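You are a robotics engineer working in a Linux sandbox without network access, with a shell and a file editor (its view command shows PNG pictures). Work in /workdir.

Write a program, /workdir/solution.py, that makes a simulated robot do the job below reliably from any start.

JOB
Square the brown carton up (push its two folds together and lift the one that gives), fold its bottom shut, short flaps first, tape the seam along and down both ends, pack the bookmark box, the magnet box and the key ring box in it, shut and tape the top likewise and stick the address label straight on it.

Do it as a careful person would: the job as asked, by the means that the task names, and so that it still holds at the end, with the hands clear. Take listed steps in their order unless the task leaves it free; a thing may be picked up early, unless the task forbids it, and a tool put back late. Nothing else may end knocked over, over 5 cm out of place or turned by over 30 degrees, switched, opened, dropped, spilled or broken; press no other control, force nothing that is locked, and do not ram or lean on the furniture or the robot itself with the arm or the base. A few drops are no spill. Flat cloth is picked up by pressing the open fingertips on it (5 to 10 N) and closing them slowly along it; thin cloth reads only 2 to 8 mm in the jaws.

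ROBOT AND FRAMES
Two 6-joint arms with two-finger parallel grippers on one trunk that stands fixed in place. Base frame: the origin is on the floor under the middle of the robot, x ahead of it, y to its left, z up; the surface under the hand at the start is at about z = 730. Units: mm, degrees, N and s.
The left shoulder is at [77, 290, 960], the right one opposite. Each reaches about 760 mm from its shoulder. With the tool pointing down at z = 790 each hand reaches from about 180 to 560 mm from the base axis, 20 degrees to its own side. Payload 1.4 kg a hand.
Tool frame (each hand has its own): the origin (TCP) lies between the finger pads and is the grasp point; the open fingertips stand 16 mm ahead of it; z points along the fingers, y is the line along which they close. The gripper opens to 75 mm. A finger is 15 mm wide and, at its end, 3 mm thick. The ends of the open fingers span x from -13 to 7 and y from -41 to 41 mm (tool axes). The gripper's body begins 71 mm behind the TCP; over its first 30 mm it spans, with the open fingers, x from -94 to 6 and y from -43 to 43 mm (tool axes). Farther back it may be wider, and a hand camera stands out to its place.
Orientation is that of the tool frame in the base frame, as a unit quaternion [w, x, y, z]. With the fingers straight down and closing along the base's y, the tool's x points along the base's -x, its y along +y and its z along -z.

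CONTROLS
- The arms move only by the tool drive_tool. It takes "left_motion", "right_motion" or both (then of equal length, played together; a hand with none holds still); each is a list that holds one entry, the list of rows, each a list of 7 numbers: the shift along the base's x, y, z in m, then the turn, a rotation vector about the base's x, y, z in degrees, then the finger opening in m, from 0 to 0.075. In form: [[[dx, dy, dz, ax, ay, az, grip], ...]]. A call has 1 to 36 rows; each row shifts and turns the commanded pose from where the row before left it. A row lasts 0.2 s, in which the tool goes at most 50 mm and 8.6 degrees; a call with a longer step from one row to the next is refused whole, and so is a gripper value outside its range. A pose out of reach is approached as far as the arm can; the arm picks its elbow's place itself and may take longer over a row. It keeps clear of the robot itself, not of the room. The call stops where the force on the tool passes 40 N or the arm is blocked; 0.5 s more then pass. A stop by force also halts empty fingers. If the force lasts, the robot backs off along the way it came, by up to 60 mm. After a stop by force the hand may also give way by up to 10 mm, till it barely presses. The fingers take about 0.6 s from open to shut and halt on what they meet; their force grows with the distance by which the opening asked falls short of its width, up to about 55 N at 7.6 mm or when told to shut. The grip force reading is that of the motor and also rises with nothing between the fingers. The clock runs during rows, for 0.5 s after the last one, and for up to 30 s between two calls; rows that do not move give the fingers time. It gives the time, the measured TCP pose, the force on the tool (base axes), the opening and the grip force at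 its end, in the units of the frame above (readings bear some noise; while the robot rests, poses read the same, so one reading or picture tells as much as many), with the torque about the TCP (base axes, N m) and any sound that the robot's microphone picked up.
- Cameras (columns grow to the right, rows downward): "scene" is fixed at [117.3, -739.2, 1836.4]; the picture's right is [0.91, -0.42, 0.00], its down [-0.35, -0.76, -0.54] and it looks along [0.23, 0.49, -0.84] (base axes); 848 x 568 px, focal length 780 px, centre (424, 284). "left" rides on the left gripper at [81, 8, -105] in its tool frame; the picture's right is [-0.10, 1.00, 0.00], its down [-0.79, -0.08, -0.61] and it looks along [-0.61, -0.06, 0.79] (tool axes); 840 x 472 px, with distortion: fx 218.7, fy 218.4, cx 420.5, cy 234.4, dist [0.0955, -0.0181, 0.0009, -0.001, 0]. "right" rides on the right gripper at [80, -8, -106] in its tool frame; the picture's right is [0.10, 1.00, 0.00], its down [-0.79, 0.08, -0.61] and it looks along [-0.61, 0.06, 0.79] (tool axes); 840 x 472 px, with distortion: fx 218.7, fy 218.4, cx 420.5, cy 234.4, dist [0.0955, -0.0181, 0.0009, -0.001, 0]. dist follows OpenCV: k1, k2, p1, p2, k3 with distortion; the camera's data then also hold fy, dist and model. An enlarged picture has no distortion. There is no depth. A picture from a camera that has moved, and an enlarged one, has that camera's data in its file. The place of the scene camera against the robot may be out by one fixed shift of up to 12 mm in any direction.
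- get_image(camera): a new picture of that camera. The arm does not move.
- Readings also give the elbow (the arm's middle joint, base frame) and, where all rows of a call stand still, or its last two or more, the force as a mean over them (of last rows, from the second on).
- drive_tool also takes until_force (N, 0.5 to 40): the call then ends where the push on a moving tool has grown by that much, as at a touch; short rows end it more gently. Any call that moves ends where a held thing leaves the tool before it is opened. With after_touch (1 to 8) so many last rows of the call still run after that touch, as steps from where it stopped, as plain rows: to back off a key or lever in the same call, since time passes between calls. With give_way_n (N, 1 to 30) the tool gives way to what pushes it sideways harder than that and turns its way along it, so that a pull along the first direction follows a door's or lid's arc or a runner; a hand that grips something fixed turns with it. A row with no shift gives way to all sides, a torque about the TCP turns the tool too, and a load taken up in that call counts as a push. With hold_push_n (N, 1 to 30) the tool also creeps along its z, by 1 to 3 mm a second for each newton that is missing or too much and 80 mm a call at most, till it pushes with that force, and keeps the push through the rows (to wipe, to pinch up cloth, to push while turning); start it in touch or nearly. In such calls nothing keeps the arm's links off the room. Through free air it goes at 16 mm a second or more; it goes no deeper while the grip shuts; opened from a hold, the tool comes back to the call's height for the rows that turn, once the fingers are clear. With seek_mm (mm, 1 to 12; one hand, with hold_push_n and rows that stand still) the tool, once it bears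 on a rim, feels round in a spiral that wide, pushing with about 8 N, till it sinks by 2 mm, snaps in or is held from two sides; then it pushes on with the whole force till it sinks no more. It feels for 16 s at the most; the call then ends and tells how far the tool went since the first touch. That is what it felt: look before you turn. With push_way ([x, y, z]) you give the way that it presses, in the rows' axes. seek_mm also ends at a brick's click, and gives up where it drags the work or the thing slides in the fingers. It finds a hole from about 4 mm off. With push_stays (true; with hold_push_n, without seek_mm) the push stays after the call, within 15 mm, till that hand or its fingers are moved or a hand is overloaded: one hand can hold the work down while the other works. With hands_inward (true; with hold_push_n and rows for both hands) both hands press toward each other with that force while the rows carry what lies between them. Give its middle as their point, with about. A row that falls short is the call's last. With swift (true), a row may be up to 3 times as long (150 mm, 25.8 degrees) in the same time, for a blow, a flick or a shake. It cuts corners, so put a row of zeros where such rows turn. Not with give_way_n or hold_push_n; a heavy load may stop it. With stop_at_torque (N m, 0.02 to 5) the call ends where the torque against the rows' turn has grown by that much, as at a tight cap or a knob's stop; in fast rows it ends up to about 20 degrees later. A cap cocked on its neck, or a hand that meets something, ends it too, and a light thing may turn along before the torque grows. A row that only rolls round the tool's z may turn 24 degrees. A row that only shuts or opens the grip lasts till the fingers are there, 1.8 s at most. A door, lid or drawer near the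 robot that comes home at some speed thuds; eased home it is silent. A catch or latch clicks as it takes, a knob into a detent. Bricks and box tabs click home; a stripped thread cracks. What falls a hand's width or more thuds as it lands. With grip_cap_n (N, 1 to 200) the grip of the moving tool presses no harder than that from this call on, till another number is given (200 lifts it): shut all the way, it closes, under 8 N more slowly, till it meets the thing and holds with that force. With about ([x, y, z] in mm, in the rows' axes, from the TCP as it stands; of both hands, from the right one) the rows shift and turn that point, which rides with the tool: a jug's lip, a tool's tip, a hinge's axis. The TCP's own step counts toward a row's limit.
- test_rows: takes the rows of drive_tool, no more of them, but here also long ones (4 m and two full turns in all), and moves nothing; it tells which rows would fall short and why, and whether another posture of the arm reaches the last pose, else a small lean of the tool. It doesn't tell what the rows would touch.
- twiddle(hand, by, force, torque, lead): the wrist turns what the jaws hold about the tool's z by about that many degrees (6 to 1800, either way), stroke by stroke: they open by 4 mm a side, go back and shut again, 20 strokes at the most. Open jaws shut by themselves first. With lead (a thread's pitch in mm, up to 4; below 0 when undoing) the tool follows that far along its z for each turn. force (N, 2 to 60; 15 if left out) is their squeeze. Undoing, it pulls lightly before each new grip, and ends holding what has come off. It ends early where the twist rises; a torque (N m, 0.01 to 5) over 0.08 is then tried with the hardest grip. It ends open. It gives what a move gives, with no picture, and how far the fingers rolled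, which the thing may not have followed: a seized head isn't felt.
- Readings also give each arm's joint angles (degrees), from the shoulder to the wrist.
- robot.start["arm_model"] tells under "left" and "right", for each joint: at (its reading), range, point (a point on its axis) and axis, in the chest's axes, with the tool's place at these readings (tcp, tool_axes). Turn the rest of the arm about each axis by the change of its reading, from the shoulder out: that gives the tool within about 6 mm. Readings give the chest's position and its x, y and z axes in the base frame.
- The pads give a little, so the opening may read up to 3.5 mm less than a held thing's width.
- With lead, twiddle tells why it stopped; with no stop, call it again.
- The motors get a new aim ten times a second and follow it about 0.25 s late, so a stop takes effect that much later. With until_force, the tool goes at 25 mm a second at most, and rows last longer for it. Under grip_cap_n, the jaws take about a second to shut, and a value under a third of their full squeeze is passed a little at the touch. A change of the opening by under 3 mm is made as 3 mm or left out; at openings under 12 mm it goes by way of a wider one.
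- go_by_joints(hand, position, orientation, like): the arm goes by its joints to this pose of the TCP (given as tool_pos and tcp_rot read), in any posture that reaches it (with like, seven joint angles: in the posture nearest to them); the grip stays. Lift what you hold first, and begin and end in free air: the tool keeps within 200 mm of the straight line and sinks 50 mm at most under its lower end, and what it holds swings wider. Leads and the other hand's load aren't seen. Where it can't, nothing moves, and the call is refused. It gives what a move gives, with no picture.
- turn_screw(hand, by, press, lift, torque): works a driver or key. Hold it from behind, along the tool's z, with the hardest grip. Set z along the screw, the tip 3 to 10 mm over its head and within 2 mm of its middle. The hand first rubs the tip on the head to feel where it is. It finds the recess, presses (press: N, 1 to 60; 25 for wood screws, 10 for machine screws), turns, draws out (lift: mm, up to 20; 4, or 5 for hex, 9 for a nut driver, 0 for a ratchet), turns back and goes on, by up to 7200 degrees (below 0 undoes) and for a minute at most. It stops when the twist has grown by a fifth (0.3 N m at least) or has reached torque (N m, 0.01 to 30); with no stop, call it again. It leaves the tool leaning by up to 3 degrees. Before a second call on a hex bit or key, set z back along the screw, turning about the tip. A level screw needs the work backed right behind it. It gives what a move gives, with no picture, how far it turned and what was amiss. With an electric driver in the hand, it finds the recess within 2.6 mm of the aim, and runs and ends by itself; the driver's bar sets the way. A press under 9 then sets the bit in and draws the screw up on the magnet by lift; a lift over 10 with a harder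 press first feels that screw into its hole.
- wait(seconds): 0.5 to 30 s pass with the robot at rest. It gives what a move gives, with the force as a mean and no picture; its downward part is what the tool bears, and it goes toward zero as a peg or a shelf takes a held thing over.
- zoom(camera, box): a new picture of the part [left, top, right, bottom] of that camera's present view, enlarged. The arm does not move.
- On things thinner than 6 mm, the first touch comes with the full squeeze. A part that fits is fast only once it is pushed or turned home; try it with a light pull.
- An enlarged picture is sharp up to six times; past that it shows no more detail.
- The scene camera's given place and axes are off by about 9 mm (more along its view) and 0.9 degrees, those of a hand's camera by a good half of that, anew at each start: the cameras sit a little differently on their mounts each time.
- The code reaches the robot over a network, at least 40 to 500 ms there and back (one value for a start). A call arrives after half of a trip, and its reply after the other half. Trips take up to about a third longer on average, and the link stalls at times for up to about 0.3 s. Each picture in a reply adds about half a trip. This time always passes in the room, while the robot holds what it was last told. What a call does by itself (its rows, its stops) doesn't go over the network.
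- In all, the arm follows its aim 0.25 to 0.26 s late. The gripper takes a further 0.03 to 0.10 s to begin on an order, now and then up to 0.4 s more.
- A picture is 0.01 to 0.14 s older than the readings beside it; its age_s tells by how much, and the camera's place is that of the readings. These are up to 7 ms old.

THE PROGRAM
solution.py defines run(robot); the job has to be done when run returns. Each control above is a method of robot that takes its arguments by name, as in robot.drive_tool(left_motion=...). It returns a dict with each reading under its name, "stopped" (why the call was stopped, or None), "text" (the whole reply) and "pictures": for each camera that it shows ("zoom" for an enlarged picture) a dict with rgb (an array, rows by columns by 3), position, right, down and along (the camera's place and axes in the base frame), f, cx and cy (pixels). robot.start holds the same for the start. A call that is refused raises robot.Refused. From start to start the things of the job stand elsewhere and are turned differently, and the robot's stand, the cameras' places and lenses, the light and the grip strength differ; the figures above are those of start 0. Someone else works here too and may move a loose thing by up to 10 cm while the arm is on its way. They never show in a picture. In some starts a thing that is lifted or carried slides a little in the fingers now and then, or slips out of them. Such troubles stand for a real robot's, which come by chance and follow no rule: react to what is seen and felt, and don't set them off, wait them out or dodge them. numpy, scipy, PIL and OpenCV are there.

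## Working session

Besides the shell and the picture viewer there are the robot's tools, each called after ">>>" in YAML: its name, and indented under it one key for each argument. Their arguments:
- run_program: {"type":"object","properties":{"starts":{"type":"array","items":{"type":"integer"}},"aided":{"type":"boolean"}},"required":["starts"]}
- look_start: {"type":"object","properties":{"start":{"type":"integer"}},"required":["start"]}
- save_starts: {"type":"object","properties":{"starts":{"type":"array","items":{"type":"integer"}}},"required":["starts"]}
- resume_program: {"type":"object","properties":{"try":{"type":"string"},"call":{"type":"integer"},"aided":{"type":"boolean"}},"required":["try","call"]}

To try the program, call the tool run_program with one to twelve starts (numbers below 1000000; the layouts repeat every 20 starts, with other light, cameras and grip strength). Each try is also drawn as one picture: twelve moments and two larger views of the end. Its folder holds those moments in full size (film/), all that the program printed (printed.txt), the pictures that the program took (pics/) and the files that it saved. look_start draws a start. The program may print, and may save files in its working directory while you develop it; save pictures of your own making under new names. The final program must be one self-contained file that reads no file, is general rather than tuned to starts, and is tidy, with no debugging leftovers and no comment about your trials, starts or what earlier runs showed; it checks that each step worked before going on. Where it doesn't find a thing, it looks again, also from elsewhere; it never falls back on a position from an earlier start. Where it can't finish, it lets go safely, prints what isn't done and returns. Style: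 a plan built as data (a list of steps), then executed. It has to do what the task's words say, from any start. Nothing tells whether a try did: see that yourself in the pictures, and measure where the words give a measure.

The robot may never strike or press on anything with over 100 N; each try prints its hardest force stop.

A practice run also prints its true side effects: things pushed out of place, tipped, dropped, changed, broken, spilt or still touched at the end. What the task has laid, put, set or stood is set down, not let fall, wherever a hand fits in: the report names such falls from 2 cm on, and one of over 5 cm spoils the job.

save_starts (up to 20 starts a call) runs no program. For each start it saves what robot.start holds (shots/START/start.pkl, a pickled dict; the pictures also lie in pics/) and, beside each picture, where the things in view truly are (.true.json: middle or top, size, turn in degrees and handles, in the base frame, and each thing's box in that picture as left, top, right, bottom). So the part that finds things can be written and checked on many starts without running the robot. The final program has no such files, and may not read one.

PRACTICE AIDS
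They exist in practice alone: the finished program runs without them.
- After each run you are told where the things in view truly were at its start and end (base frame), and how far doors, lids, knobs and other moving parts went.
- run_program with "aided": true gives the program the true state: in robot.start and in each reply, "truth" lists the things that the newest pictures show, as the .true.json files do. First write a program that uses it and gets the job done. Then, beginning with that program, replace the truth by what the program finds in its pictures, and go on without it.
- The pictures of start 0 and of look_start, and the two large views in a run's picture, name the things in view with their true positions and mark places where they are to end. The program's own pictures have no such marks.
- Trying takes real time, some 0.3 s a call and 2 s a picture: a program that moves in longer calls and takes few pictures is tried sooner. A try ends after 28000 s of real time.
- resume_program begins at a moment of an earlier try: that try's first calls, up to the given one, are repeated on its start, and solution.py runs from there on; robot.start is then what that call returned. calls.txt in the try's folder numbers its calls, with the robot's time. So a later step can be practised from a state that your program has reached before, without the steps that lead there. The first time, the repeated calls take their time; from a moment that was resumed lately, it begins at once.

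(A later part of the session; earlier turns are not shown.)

View /workdir/w/a.png

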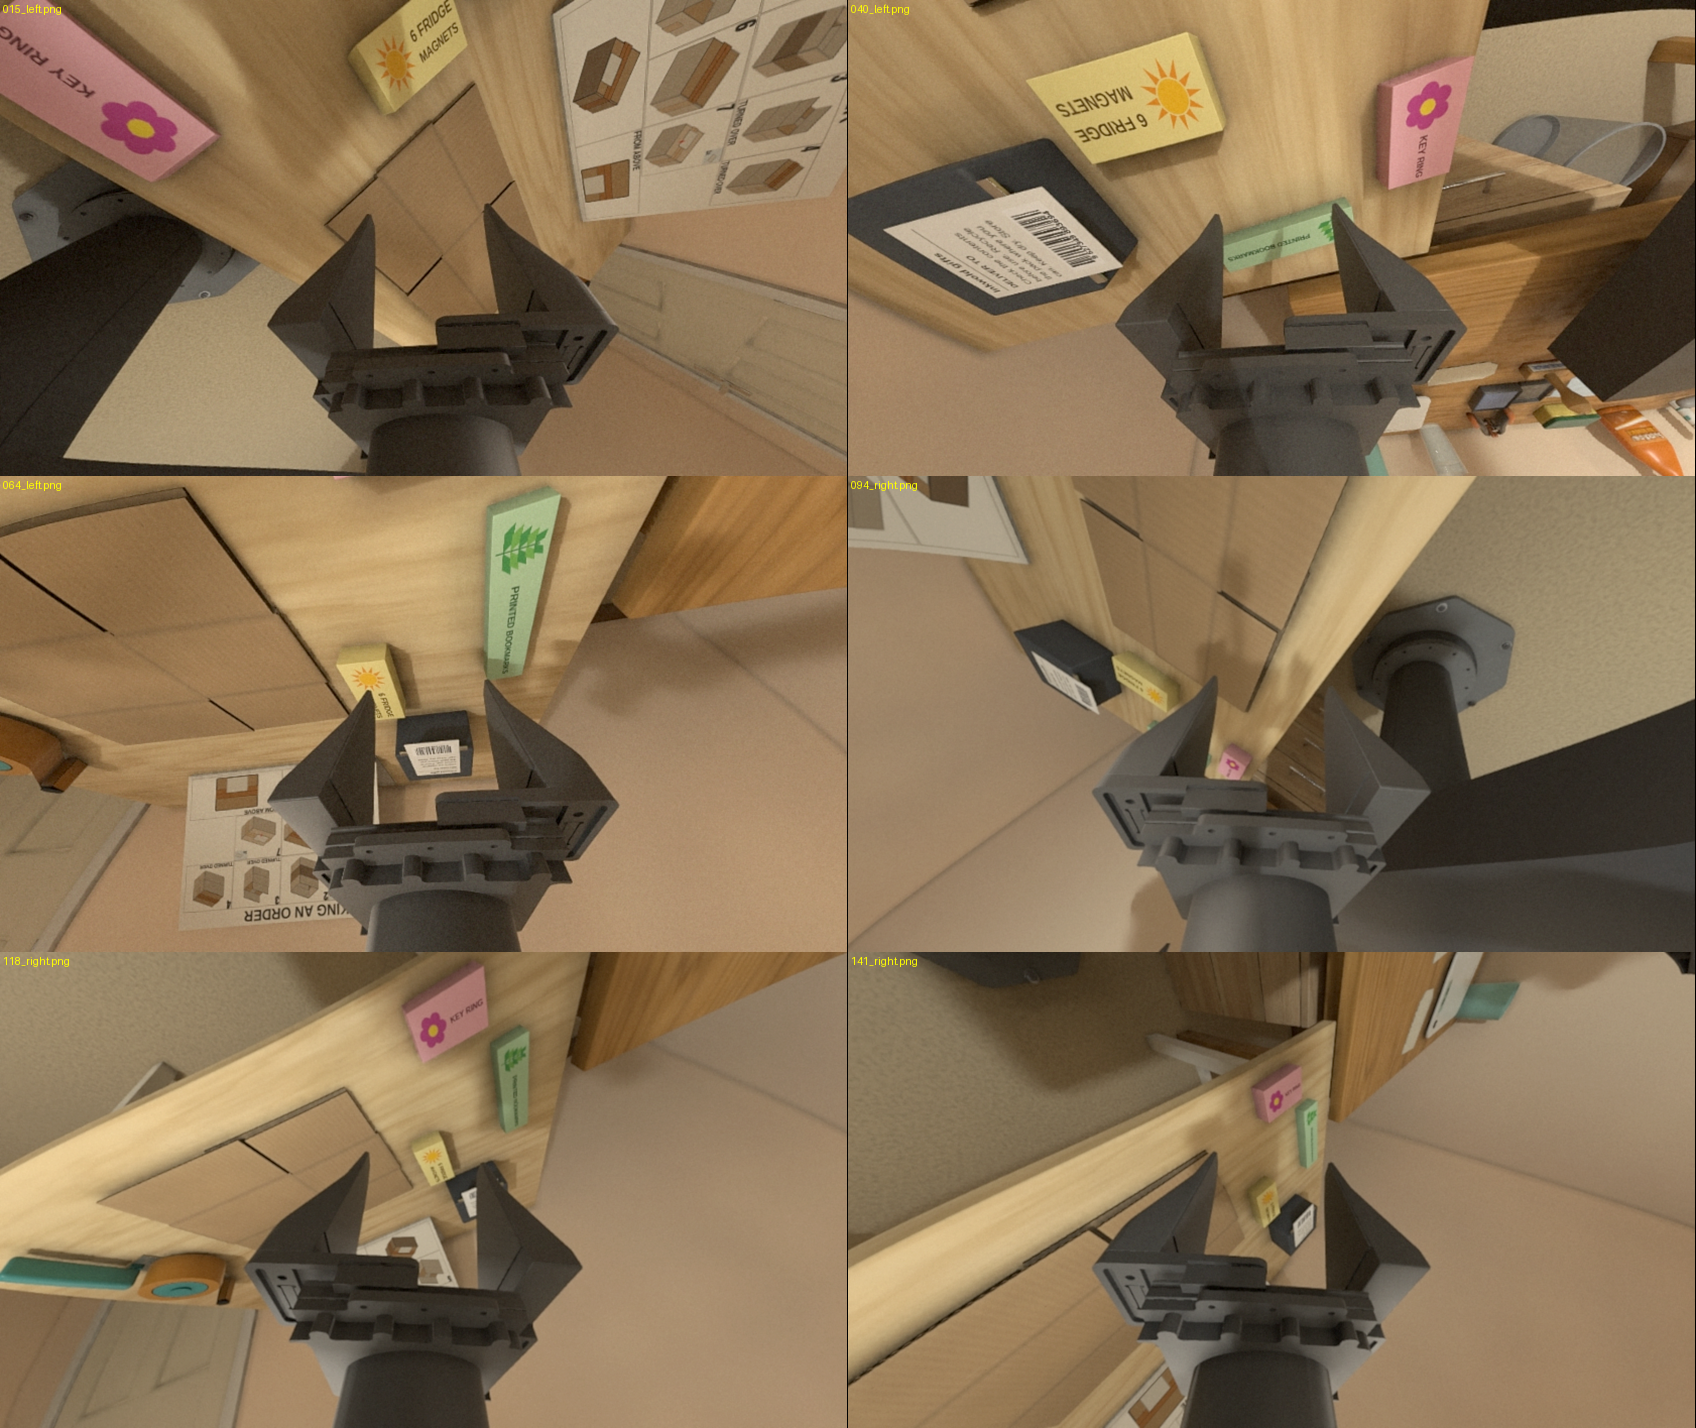

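```bash
cd /workdir/dev; python3 - <<'E'
import pickle,glob,re,collections
C=collections.Counter(); S=collections.Counter(); K=collections.Counter()
for f in glob.glob('/workdir/runs/*/rec.pkl'):
    h=open(f,'rb')
    while True:
        try: r,_=pickle.load(h)
        except Exception: break
        for l in r['text'].split('\n'):
            if not l.startswith(('left_','right_','time_s','chest','left joints','right joints')): C[re.sub(r'-?\d+(\.\d+)?','N',l).replace('left hand','H').replace('right hand','H')]+=1
        S[re.sub(r'-?\d+(\.\d+)?','N',str(r['stopped']))]+=1
        for k in r: K[k]+=1
for k,v in C.most_common(): print(v,k[:330])
print(S); print([k for k in K if not k.startswith(('left_','right_'))])
E
cat > h1.py <<'E'
import sys; sys.path.insert(0,'/workdir/dev')
exec(open('/workdir/dev/hdr.py').read())
from u import *; from an import recs
ims=[]
for s in(0,3,4,5,9,16):
    import pickle; from lay import start
    S=start(s); c=S['pictures']['scene']; im=cv2.resize((255*(c['rgb']/255.)**.7).astype('u1'),None,fx=1,fy=1)
    for h in H:
        q=np.array(S[h+'_joint angles'])[[0,1,3,4,5,6]]; p,R=fk(h,q)
        P=hull(h,p,R,75,q); P=P[P[:,3]>=10]; uv,z=project(c,P[:,:3])
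        for (u,v),d,r in zip(uv,z,P[:,3]): cv2.circle(im,(int(u),int(v)),int(c['f']*r/d),(255,0,0),1)
    ims.append(im)
save(np.vstack([np.hstack(ims[i:i+2]) for i in(0,2,4)]))
E
python3 h1.py
```

```text
29 stopped in row N (H): the force on the tool changed by as much as was asked; the commanded pose now lies on the row's line, as far along as the tool got
21 heard: rip
5 stopped in row N (H): the held thing left the tool; the commanded pose is now the measured one
5 the left forearm leant on something, up to N N
5 the right forearm leant on something, up to N N
4 stops so far: N, the hardest at N N
4 stopped in row N (H): the force on the tool passed its limit at N N (the readings are from after the stop); the commanded pose is now the measured one
3 heard: snap
2 heard: thud
1 heard: rip, rip
1 stopped in row N (H): the force on the tool changed by as much as was asked (hand on the other arm); the commanded pose now lies on the row's line, as far along as the tool got
1 H out of reach, approached as far as the arm can: row N (row N: the arm would meet the robot's body; short by N mm and N degrees)
1 heard: snap, rip
1 H out of reach, approached as far as the arm can: row N (row N: the arm can't take that pose from this posture; short by N mm and N degrees)
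Counter({'None': 1214, "stopped in row N (left hand): the force on the tool changed by as much as was asked; the commanded pose now lies on the row's line, as far along as the tool got": 16, "stopped in row N (right hand): the force on the tool changed by as much as was asked; the commanded pose now lies on the row's line, as far along as the tool got": 13, 'stopped in row N (right hand): the held thing left the tool; the commanded pose is now the measured one': 5, 'stopped in row N (right hand): the force on the tool passed its limit at N N (the readings are from after the stop); the commanded pose is now the measured one': 3, 'stopped in row N (left hand): the force on the tool passed its limit at N N (the readings are from after the stop); the commanded pose is now the measured one': 1, "stopped in row N (right hand): the force on the tool changed by as much as was asked (hand on the other arm); the commanded pose now lies on the row's line, as far along as the tool got": 1})
['stopped', 'text', 'time_s', "right joints allow a turn about the tool's z of", 'chest position', 'chest axes', 'truth', "left joints allow a turn about the tool's z of", 'heard', 'stopped in row 6 (left hand)', 'stopped in row 4 (right hand)', 'stops so far', 'stopped in row 5 (right hand)', 'the left forearm leant on something, up to 6 N', 'the left forearm leant on something, up to 5 N', 'stopped in row 7 (right hand)', 'stopped in row 9 (left hand)', 'stopped in row 6 (right hand)', 'stopped in row 3 (left hand)', 'stopped in row 4 (left hand)', 'stopped in row 3 (right hand)', 'stopped in row 5 (left hand)', 'the left forearm leant on something, up to 7 N', 'the left forearm leant on something, up to 10 N', 'the left forearm leant on something, up to 17 N', 'left hand out of reach, approached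 as far as the arm can', 'stopped in row 8 (right hand)', 'stopped in row 2 (right hand)', 'the right forearm leant on something, up to 13 N', 'right hand out of reach, approached as far as the arm can', 'the right forearm leant on something, up to 14 N', 'the right forearm leant on something, up to 15 N', 'the right forearm leant on something, up to 5 N']
```

View /workdir/w/a.png

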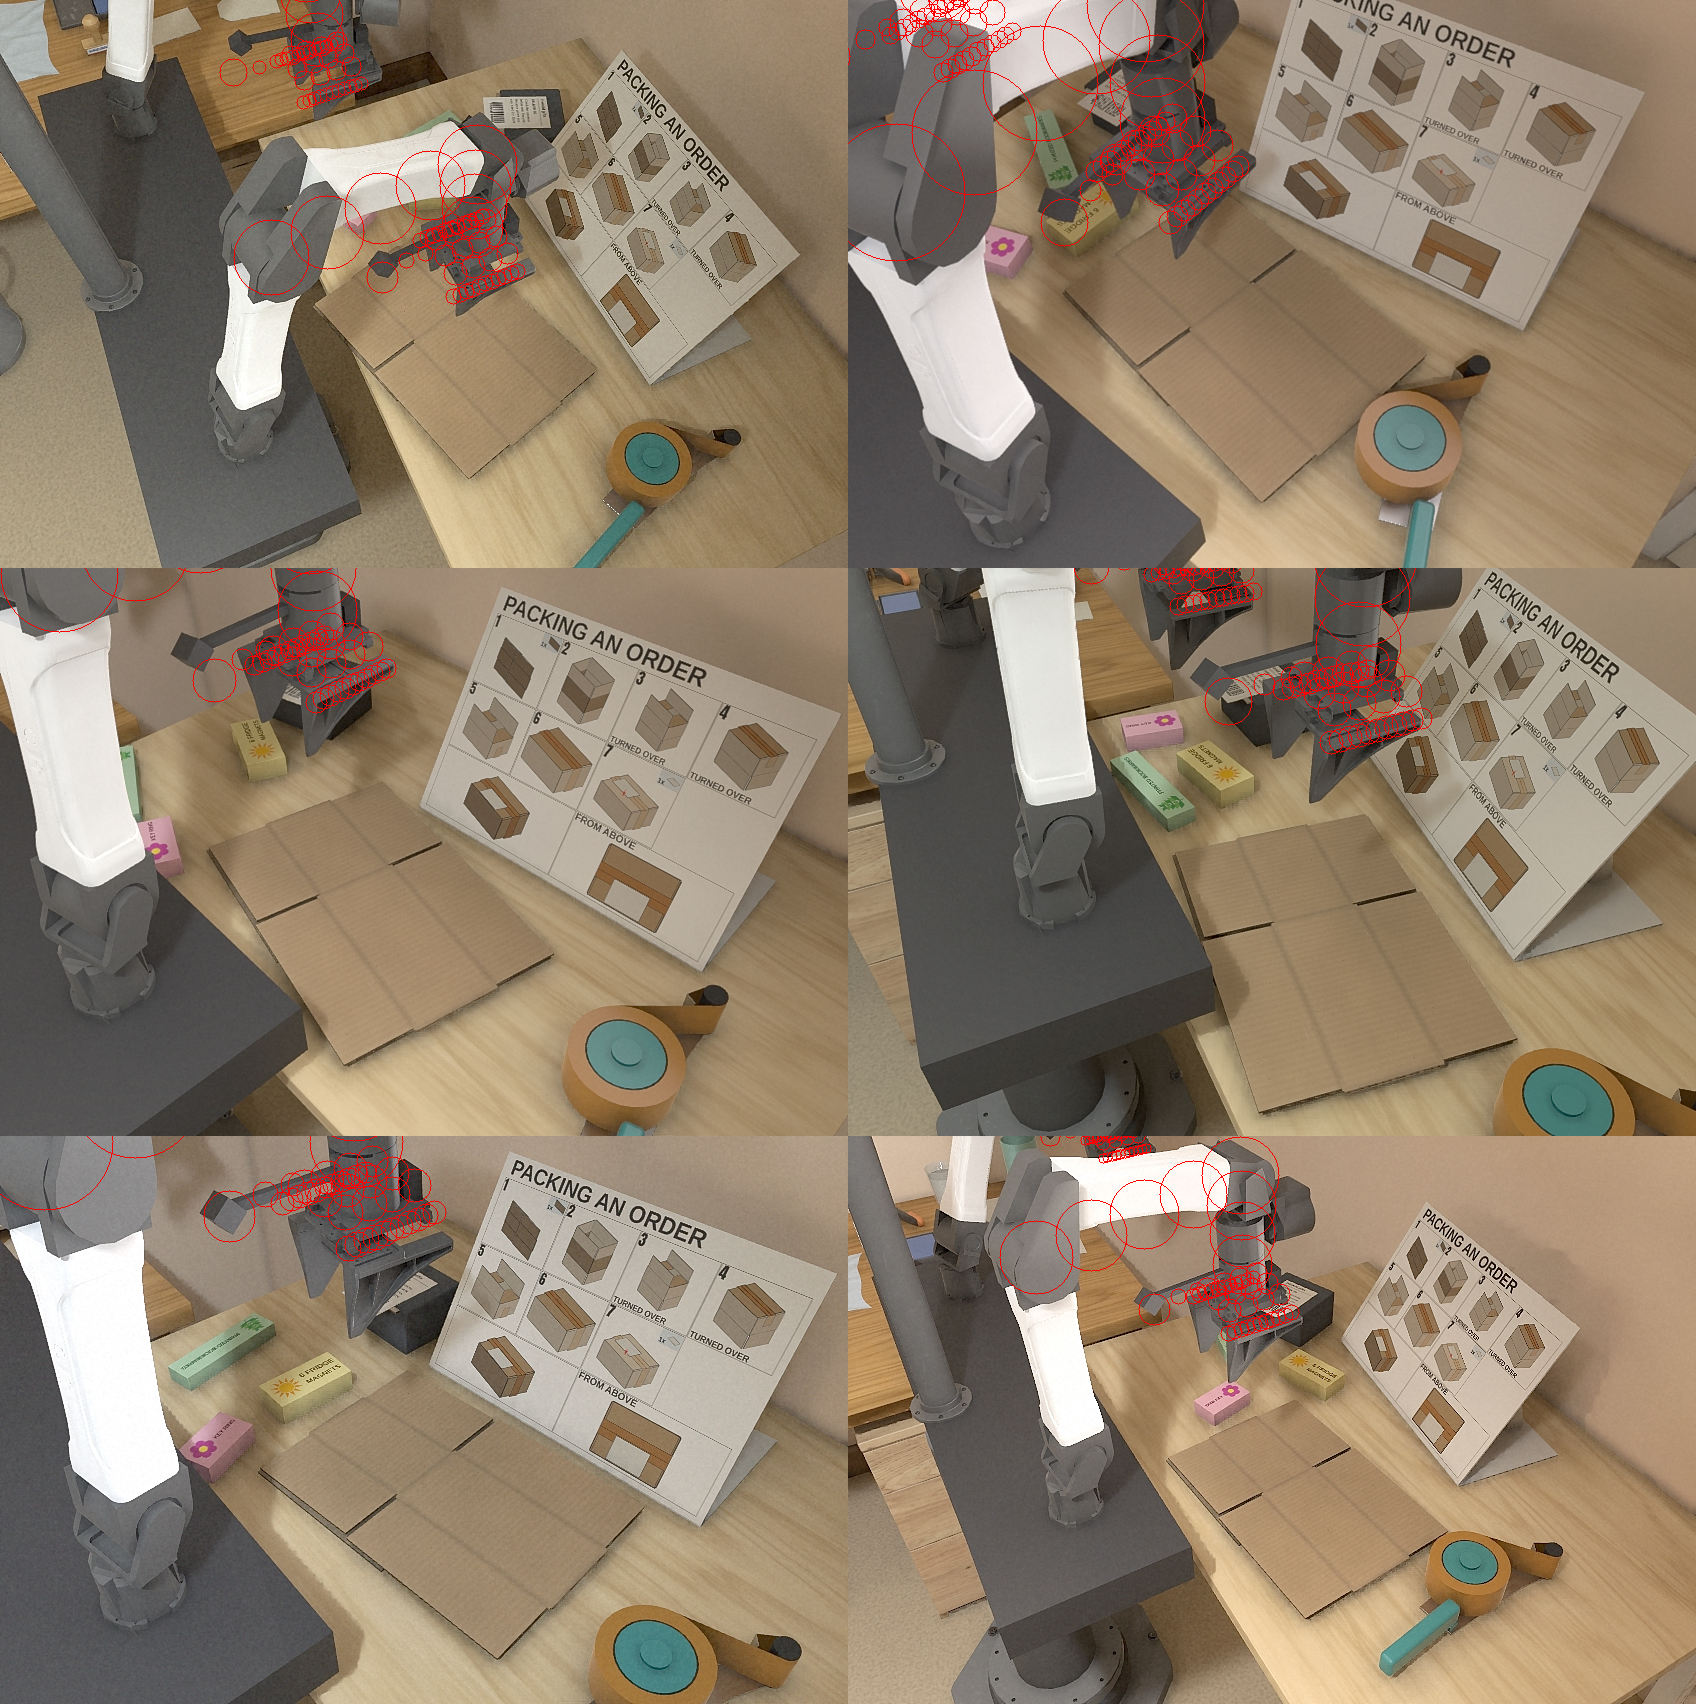

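```bash
cd /workdir/fin; python3 - <<'E'
s=open('a_geometry.py').read()
s=s.replace('''import math
from collections''','''import itertools
import math
import re
from collections''').replace('''from scipy.optimize import least_squares
''','''from scipy import sparse
from scipy.spatial.distance import cdist
''')
a=s.index('def gaps('); b=s.index('# ---------------------------------------------------------------- kinematics')
s=s[:a]+'''def spanning(low, high):
    low, high = vec(*low), vec(*high)
    return block((low + high) / 2, np.eye(3), (high - low) / 2)


def stacked(blocks):
    return Block(*map(np.array, zip(*blocks)))


def gaps(points, solids):
    """Signed distances from stacked blocks (rows) to points (columns)."""
    d = np.abs((points - solids.centre[:, None]) @ solids.rotation) - solids.half[:, None]
    return np.sqrt((np.maximum(d, 0) ** 2).sum(-1)) + np.minimum(d.max(-1), 0)


def best(options, score, enough=math.inf):
    """The best option and its score; score(option, floor) may give up below the floor."""
    winner, floor = None, -math.inf
    for option in options:
        value = score(option, floor)
        if value > floor:
            winner, floor = option, value
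            if floor >= enough:
                break
    return winner, floor


'''+s[b:]
s=s.replace('''    torque = (links.axes * np.cross((point - links.points) / 1000, force)).sum(1)
''','''    x, y, z = force
    torque = (links.axes * ((point - links.points) @ np.array([[0, -z, y], [z, 0, -x], [-y, x, 0]]))).sum(1) / 1000
''')
open('a_geometry.py','w').write(s)
E
cat > b_rig.py <<'E'


# ---------------------------------------------------------------- the arms

NO_PUSH = vec(0, 0, 0)
FINGER = np.array([[x, 1.5 + (16 - z) * 0.12, z, 1.5 + (16 - z) * 0.12] for z in (14, 7, -2, -13, -27, -44, -63)
                   for x in np.linspace(4, -11 - (16 - z) * 0.9, 3 + (16 - z) // 20)])
GRIPPER = np.array([[x, y, -86, 17] for x in (-80, -56, -32, -8) for y in (-29, 0, 29)]
                   + [[-44, 0, -120, 35], [0, 0, -118, 14], [30, 0, -118, 14], [58, 0, -116, 14]], float)
REACH_PER_DEGREE = vec(9, 9, 6, 4.5, 3.2, 2.2)
ROBOT_BODY = [spanning((-140, -410, 843), (140, 410, 893)), spanning((-80, -45, 890), (10, 45, 1900))]


@dataclass(frozen=True)
class Aim:
    """Where a hand is to be, and with what force it is to push there at a point of the tool."""
    tcp: np.ndarray
    rotation: np.ndarray
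    grip: float
    push: np.ndarray = field(default_factory=NO_PUSH.copy)
    at: np.ndarray = field(default_factory=TIP.copy)

    @property
    def point(self):
        return self.tcp + self.rotation @ self.at

    def moved(self, shift):
        return replace(self, tcp=self.tcp + shift, push=NO_PUSH)

    def up(self, height):
        return self.moved(height * UP)

    def back(self, length):
        return self.moved(-length * self.rotation[:, 2])

    def gripping(self, grip):
        return replace(self, grip=grip)

    def pushing(self, force):
        return replace(self, push=np.asarray(force, float))

    def toward(self, other, share):
        def mix(a, b):
            return a + (b - a) * share
        rotation = spin(turn_of(other.rotation @ self.rotation.T) * share) @ self.rotation
        return Aim(mix(self.tcp, other.tcp), rotation, other.grip, mix(self.push, other.push), mix(self.at, other.at))


def tip_at(point, rotation, grip=0.0, at=TIP):
    return Aim(point - rotation @ at, rotation, grip, at=at)


def balls(hand, links, grip, held=None):
    """The bulk of an arm, as rows of x, y, z and radius."""
    finger = FINGER + (0, grip / 2, 0, 0)
    tool = [finger, finger * (1, -1, 1, 1), GRIPPER, [[84, 8 * SIDE[hand], -110, 22]]]
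    tool = np.vstack(tool if held is None else tool + [held])
    tool[:, :3] = tool[:, :3] @ links.rotation.T + links.tcp
    _, shoulder, elbow, forearm_end, wrist, _ = links.points
    along, motor = links.frames[2][:, 0], links.frames[3][:, 2]
    arm = [(*wrist, 36), (*(wrist + 48 * motor), 36), (*(forearm_end + 36 * motor), 34), (*elbow, 56)]
    arm += [(*(forearm_end - d * along), 38) for d in range(0, 241, 40)]
    arm += [(*(shoulder + (elbow - shoulder) * share), 42) for share in (0, 0.2, 0.4, 0.6, 0.8)]
    return np.vstack([tool, arm])


class Arm:
    """One arm: its model, what it was last told, and what it holds."""

    def __init__(self, hand, start):
        picture = start["pictures"][hand]
        self.hand, self.reading = hand, start
        tcp, rotation = self.sent = self.read_pose()
        facing = axes(np.array(picture["along"]), np.array(picture["right"]))
        self.model = ArmModel(hand, rotation.T @ (picture["position"] - tcp), rotation.T @ facing)
        self.trim = np.zeros(6)
        self.held = self.load = None
        self.aim = Aim(*self.pose(), 75.0)

    def read(self, name):
        return self.reading[f"{self.hand}_{name}"]

    def read_pose(self):
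        w, x, y, z = self.read("tcp_rot")
        return vec(*self.read("tool_pos")), Rotation.from_quat([x, y, z, w]).as_matrix()

    def read_joints(self):
        return vec(*self.read("joint angles"))[[0, 1, 3, 4, 5, 6]]

    def joints(self):
        q = self.read_joints()
        return q + self.model.error(q)

    def pose(self):
        return forward(self.hand, self.joints())

    def here(self):
        """The aim that asks for nothing but the present pose."""
        return Aim(*self.pose(), self.aim.grip, at=self.aim.at)

    def gap(self):
        return self.read("finger_gap")

    def bulk(self, q=None, grip=None):
        links = chain(self.hand, self.joints() if q is None else q)
        return balls(self.hand, links, self.gap() if grip is None else grip, self.held)

    def solve(self, aim):
        """True joint angles for an aim, and how many degrees they stay off the limits."""
        q, margin = inverse(self.hand, aim.tcp, aim.rotation)
        if q is None:
            return None, margin
        q_read = q - self.model.offsets
        return q, min((q_read - LIMITS[:, 0]).min(), (LIMITS[:, 1] - q_read).min(), q[2] - 18)

    def give(self, q, aim):
        """How far the joints yield to the load and the push (degrees)."""
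        links = chain(self.hand, q)
        torque = joint_torques(links, aim.point, aim.push)
        if self.load is not None:
            weight, point = self.load
            torque += joint_torques(links, aim.tcp + aim.rotation @ point, weight * UP)
        return torque * (np.degrees(1 / STIFFNESS) + self.model.flex)

    def command(self, aim):
        """The pose to ask for, so that the hand truly gets to the aim."""
        q, margin = self.solve(aim)
        if margin < -4:
            raise Trouble(f"the {self.hand} hand can't reach {aim.tcp.round()}")
        return forward(self.hand, q - self.model.error(q) + self.trim + self.give(q, aim))


class Rig:
    """Moves the arms in true coordinates, round the things that stand in the room."""

    def __init__(self, robot):
        self.robot = robot
        self.arms = {hand: Arm(hand, robot.start) for hand in HANDS}
        self.things = {}
        self.heard = []
        self.random = np.random.default_rng(0)

    def __getitem__(self, hand):
        return self.arms[hand]

    def solids(self, *without, extra=()):
        standing = [b for name, thing in self.things.items() if name not in without for b in thing.blocks()]
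        return stacked(ROBOT_BODY + standing + list(extra))

    def take_reading(self, reply):
        for arm in self.arms.values():
            arm.reading = {name: value for name, value in reply.items() if name.startswith(arm.hand + "_")}
        self.heard += re.findall(r"[a-z]+", " ".join(re.findall(r"heard: (.*)", reply["text"])))

    # -- straight moves

    def send(self, tracks, **options):
        """Plays equally long lists of aims. Gives the reason for a stop, if any."""
        poses = {hand: [self[hand].sent] + [self[hand].command(aim) for aim in track] for hand, track in tracks.items()}
        count = len(next(iter(tracks.values())))
        plan = []
        for i in range(count):
            ends = {hand: (Aim(*poses[hand][i], 0), Aim(*poses[hand][i + 1], tracks[hand][i].grip)) for hand in tracks}
            parts = max(rows_between(a, b, 49, 8.5) for a, b in ends.values())
            plan += [(i, {hand: a.toward(b, (k + 1) / parts) for hand, (a, b) in ends.items()}) for k in range(parts)]
        for first in range(0, len(plan), 36):
            batch = plan[first:first + 36]
            lines = {hand: [Aim(*self[hand].sent, 0)] + [row[hand] for _, row in batch] for hand in tracks}
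            motions = {f"{hand}_motion": [[row_of(a, b) for a, b in zip(line, line[1:])]]
                       for hand, line in lines.items()}
            reply = self.robot.drive_tool(**motions, **options)
            self.take_reading(reply)
            stop = reply["stopped"] or next((line for line in reply["text"].splitlines() if "out of reach" in line), None)
            for hand, line in lines.items():
                self.book(self[hand], line, tracks[hand][batch[-1][0]], stop)
            if stop:
                return stop
        return None

    @staticmethod
    def book(arm, line, aim, stop):
        """Notes where a call has left the commanded pose."""
        if not stop:
            arm.sent, arm.aim = (line[-1].tcp, line[-1].rotation), aim
            return
        arm.sent = arm.read_pose()
        if "on the row's line" in stop:
            spots = [a.toward(b, share) for a, b in zip(line, line[1:]) for share in np.linspace(0, 1, 11)]
            nearest = min(spots, key=lambda spot: norm(spot.tcp - arm.sent[0]))
            arm.sent = nearest.tcp, nearest.rotation
        arm.aim = aim
        arm.aim = arm.here()

    def move(self, *steps, speed=25, turn=7, touch=None, loose=False, **options):
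        """Goes straight through the steps, each a dict of aims by hand; speed and turn are per row.

        With touch (N) it ends at a touch and tells whether there was one. With loose, it goes on
        when something that lay between the fingers leaves them.
        """
        latest = {hand: self[hand].aim for step in steps for hand in step}
        tracks = {hand: [] for hand in latest}
        for step in steps:
            goal = {**latest, **step}
            count = max(rows_between(latest[hand], goal[hand], speed, turn) for hand in goal)
            for hand in goal:
                tracks[hand] += [latest[hand].toward(goal[hand], (i + 1) / count) for i in range(count)]
            latest = goal
        if touch:
            options["until_force"] = touch
        stop = self.send(tracks, **options)
        while stop and loose and "left the tool" in stop:
            done = int(np.argmin(sum(cdist([self[hand].aim.tcp], [aim.tcp for aim in track])[0]
                                     for hand, track in tracks.items())))
            done = min(done + 1, len(next(iter(tracks.values()))) - 1)
            tracks = {hand: track[done:] for hand, track in tracks.items()}
            stop = self.send(tracks, **options)
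        if stop and not (touch and "as much as was asked" in stop):
            raise Trouble(stop.split(";")[0])
        return bool(stop)

    def grip(self, hands, opening, force=200):
        """Opens or shuts the fingers where they are."""
        step = {hand: self[hand].aim.gripping(opening) for hand in hands}
        self.move(step, loose=True, grip_cap_n=force)

    def settle(self, *hands):
        """Makes up for friction in the joints, until the hands are at their aims."""
        for _ in range(2):
            off = [hand for hand in hands if rows_between(self[hand].here(), self[hand].aim, 1.2, 0.7) > 1]
            if not off:
                return
            for hand in off:
                arm = self[hand]
                arm.trim = arm.trim + 0.85 * (arm.solve(arm.aim)[0] - arm.joints())
            self.move({hand: self[hand].aim for hand in off})

    def feel_down(self, hand, depth, force=4):
        """Lowers the hand to a touch and gives the aim there."""
        if not self.move({hand: self[hand].aim.up(-depth)}, speed=4, touch=force):
            raise Trouble(f"the {hand} hand found nothing under it")
        return self[hand].aim

    # -- moves through free air

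    def clearance(self, hand, q, grip, solids, other=None):
        own = self[hand].bulk(q, grip)
        least = (gaps(own[:-5, :3], solids) - own[:-5, 3]).min()
        if other is not None:
            least = min(least, (cdist(own[:, :3], other[:, :3]) - own[:, 3:] - other[:, 3]).min())
        return least

    def ease(self, hand, aims, solids, other=None, floor=-math.inf):
        """The least margin along some aims: degrees to a joint's limit, or mm to anything."""
        least, solved = math.inf, []
        for aim in aims:
            q, margin = self[hand].solve(aim)
            least = min(least, margin if margin > 0 else margin - 200)
            if least <= floor or q is None:
                return least
            solved.append((q, aim.grip))
        for q, grip in solved:
            least = min(least, self.clearance(hand, q, grip, solids, other))
            if least <= floor:
                break
        return least

    def route(self, hand, goal, solids, other, room=28.0):
        """Joint angles of a way to the goal that keeps clear of everything, or None."""
        arm = self[hand]
        low, high = LIMITS.T + arm.model.offsets + [[1], [-1]]
        first, (last, margin) = np.clip(arm.joints(), low, high), arm.solve(goal)
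        if margin < -1:
            return None
        grip = max(goal.grip, arm.gap())
        ends = [(q, self.clearance(hand, q, grip, solids, other) - 3) for q in (first, last)]

        def free(a, b):
            count = math.ceil(span(a, b) / 18)
            for i in self.random.permutation(count):
                q = a + (b - a) * (i + 1) / count
                needed = min(room, *(least + 0.08 * span(q, end) for end, least in ends))
                if self.clearance(hand, q, grip, solids, other) < needed:
                    return False
            return True

        def sample(spread):
            q = first + (last - first) * self.random.random() + spread * (self.random.normal(size=6) * 20 - (0, 12, 0, 0, 0, 0))
            return np.clip(q, np.maximum(low, (-95, -60, 25, -88, 2, -118)), np.minimum(high, (100, 90, 165, 88, 178, 118)))

        return connect(first, last, free, sample)

    def travel(self, goals, without=(), speed=42):
        """Takes the hands to their goals through free air, one after the other."""
        solids = self.solids(*without)
        for order in itertools.permutations(goals):
            bulks, routes = {hand: self[hand].bulk() for hand in HANDS}, {}
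            for hand in order:
                routes[hand] = self.route(hand, goals[hand], solids, bulks[OTHER[hand]])
                if routes[hand] is None:
                    break
                bulks[hand] = self[hand].bulk(routes[hand][-1], goals[hand].grip)
            else:
                for hand, route in routes.items():
                    self.follow(hand, route, goals[hand], speed)
                return
        raise Trouble(f"no free way for the {' and '.join(goals)} hand")

    def follow(self, hand, route, goal, speed):
        arm, track = self[hand], []
        for a, b in zip(route, route[1:]):
            spots = [Aim(*forward(hand, a + (b - a) * share), goal.grip) for share in np.linspace(0, 1, 9)]
            count = math.ceil(sum(max(norm(u.tcp - v.tcp) / speed, norm(turn_of(u.rotation @ v.rotation.T)) * 5.4 / speed)
                                  for u, v in zip(spots, spots[1:])) + 1e-6)
            track += [Aim(*forward(hand, a + (b - a) * (i + 1) / count), goal.grip) for i in range(count)]
            track.append(track[-1])
        track[-1] = goal
        arm.trim = np.zeros(6)
        stop = self.send({hand: track})
        if stop:
            raise Trouble(stop.split(";")[0])
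        if arm.load is None and rows_between(Aim(*arm.sent, 0), Aim(*arm.read_pose(), 0), 3, 1.5) > 1:
            arm.sent = arm.read_pose()
            self.move({hand: goal})


def rows_between(a, b, speed, turn):
    angle = norm(turn_of(b.rotation @ a.rotation.T))
    return max(1, math.ceil(max(norm(b.tcp - a.tcp) / speed, angle / turn) - 1e-6))


def row_of(a, b):
    return [*((b.tcp - a.tcp) / 1000).tolist(), *turn_of(b.rotation @ a.rotation.T).tolist(), float(b.grip) / 1000]


def span(a, b):
    """Roughly how far an arm sweeps between two sets of joint angles (mm)."""
    return norm((a - b) * REACH_PER_DEGREE)


def connect(first, last, free, sample, tries=500):
    """Grows a tree of free moves from each end until they meet, then cuts the corners."""
    if free(first, last):
        return [first, last]
    trees = [[first]], [[last]]

    def nearest(tree, q):
        return min(tree, key=lambda branch: span(branch[-1], q))

    for attempt in range(tries):
        side, q = attempt % 2, sample(min(2.0, 0.4 + attempt / 100))
        branch = nearest(trees[side], q)
        q = branch[-1] + (q - branch[-1]) * min(1, (120 if attempt % 4 > 1 else 400) / max(span(q, branch[-1]), 1))
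        if not free(branch[-1], q):
            continue
        trees[side].append(branch + [q])
        rest = nearest(trees[1 - side], q)
        if free(q, rest[-1]):
            way = branch + [q] + rest[::-1]
            way, short, i = way[::-1] if side else way, [first], 0
            while i < len(way) - 1:
                i = next(j for j in range(len(way) - 1, i, -1) if j == i + 1 or free(way[i], way[j]))
                short.append(way[i])
            return short
    return None
E
```

```text
(no output)
```

```bash
cd /workdir/dev; python3 - <<'E'
from ba import *
np.set_printoptions(precision=2)
for s in(7,15):
    C,Z=load(f'070_start{s}')
    for h in('left','right'):
        o=[]
        for c in C:
            if c['h']!=h: continue
            p,R=fk(h,c['q']); o.append([*(R.T@(c['position']-p)),*np.degrees(Rot.from_matrix(R.T@ortho3(axes(c))).as_rotvec())])
        print(s,h,np.mean(o,0),np.std(o,0))
print(C[0]['r']['left_joint angles'],C[0]['r']['left_tcp_rot'],C[0]['position'].tolist(),C[0]['right'].tolist())
E
cat g16.py | head -40
```

```text
7 left [  79.36    7.91 -106.17  -28.45  -31.36   91.8 ] [0.23 0.28 0.23 0.09 0.06 0.06]
7 right [  78.51   -7.25 -106.19  -30.59  -27.71   81.13] [0.25 0.32 0.2  0.05 0.07 0.06]
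15 left [  79.44    7.94 -106.33  -28.47  -31.36   91.75] [0.32 0.36 0.2  0.07 0.1  0.08]
15 right [  78.42   -7.38 -106.19  -30.58  -27.76   81.03] [0.37 0.29 0.26 0.09 0.08 0.06]
[0.6, 18.8, 0.0, 117.0, 35.5, 108.0, 82.7] [0.159, -0.655, 0.735, 0.066] [379.7, 199.3, 905.8] [-0.9714, 0.2232, -0.0804]
import sys; sys.path.insert(0,'/workdir/fin')
from a_geometry import *
import kin
rng=np.random.default_rng(0)
for h in HANDS:
    q=rng.uniform(LIMITS[:,0],LIMITS[:,1])*[.3,.5,1,1,1,1]; p,R=forward(h,q); p2,R2=kin.fk(h,q); print(abs(p-p2).max(),abs(R-R2).max(),inverse(h,p,R)[0]-q)
from hdr import tool,slack,box,hull,gap_to,PLATE,Ry
exec(open('c10.py').read().split('def legged')[0],kin.__dict__); kin.V=vec
print(abs(tool(20,30,40)-leaning(20,30,40)).max(),abs(kin.side_tool(20,30,1)-sideways(20,30,1)).max())
MA={LEFT:vec(79.5,7.9,-106.1),RIGHT:vec(78.4,-7.3,-106)}
MR={h:axes(vec(-.61,-.06*SIDE[h],.79),vec(-.1*SIDE[h],1,0)) for h in HANDS}
def leafpts(x): return np.array([[x+.5*t,y,730+.866*t] for t in np.linspace(20,280,6) for y in np.linspace(-430,-10,9)])
def seen(h,p,R,P):
    d=(P-p-R@MA[h])@(R@MR[h]); z=np.maximum(d[:,2],1); x,y=d[:,0]/z,d[:,1]/z; k=1+.06*np.minimum(x*x+y*y,3); u,v=218*x*k,218*y*k+234
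    return (abs(u)<400)&(v>10)&(v<460)&~((v>185)&(abs(u)<np.minimum(100+(v-185)*1.1,250)))&(np.hypot(x,y)<1.8)
obs=[box([500,0,760],np.eye(3),[400,700,45]),box(vec(500,-200,730)+Ry(30)@[20,0,150],Ry(30),[20,280,150])]
def jac(h,q,tcp=False):
    def f(x):
        m=ArmModel(h,MA[h]*(not tcp)+x[12:15]*(not tcp),MR[h]@spin(x[15:18]*(not tcp)),x[:6],x[6:12]); P,M=m.camera(q)
        G=spin(x[21:24]); return G@(P-[600,-200,800])+x[18:21],G@M
    P,M=f(np.zeros(24)); o=[]
    for e in np.eye(24)*.01: a,b=f(e); o.append(np.r_[a-P,turn_of(b@M.T)]/.01)
    return np.array(o).T
def emb(h,J):
    o=np.zeros((6,42)); k=18*(h==RIGHT); o[:,k:k+18]=J[:,:18]; o[:,36:]=J[:,18:]; return o
C={h:[] for h in HANDS}; W=[]
for h in HANDS:
    k=SIDE[h]
    while len(C[h])<350:
        p=vec(rng.uniform(200,520),k*rng.uniform(-60,420),rng.uniform(860,1080)); az=heading(p-SHOULDER[h])
        R=leaning(az+rng.uniform(-100,100),rng.uniform(0,95),rng.uniform(-150,150)); q,m=inverse(h,p,R)
        if m<8: continue
        v=min(seen(h,p,R,leafpts(x)).mean() for x in(520,700))
        if v<.5: continue
        Pn=hull(h,p,R,75,q)
        if min(gap_to(Pn,B) for B in[PLATE]+obs)<45 or (k*Pn[:,1]-Pn[:,3]).min()<-90: continue
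        dist=norm(p-[650,-220,860])/330
        J=emb(h,jac(h,q))/np.array([.6*dist+.2]*3+[.14]*3)[:,None]; C[h].append((q,J.T@J,v))
    n=0
    while n<25:
```

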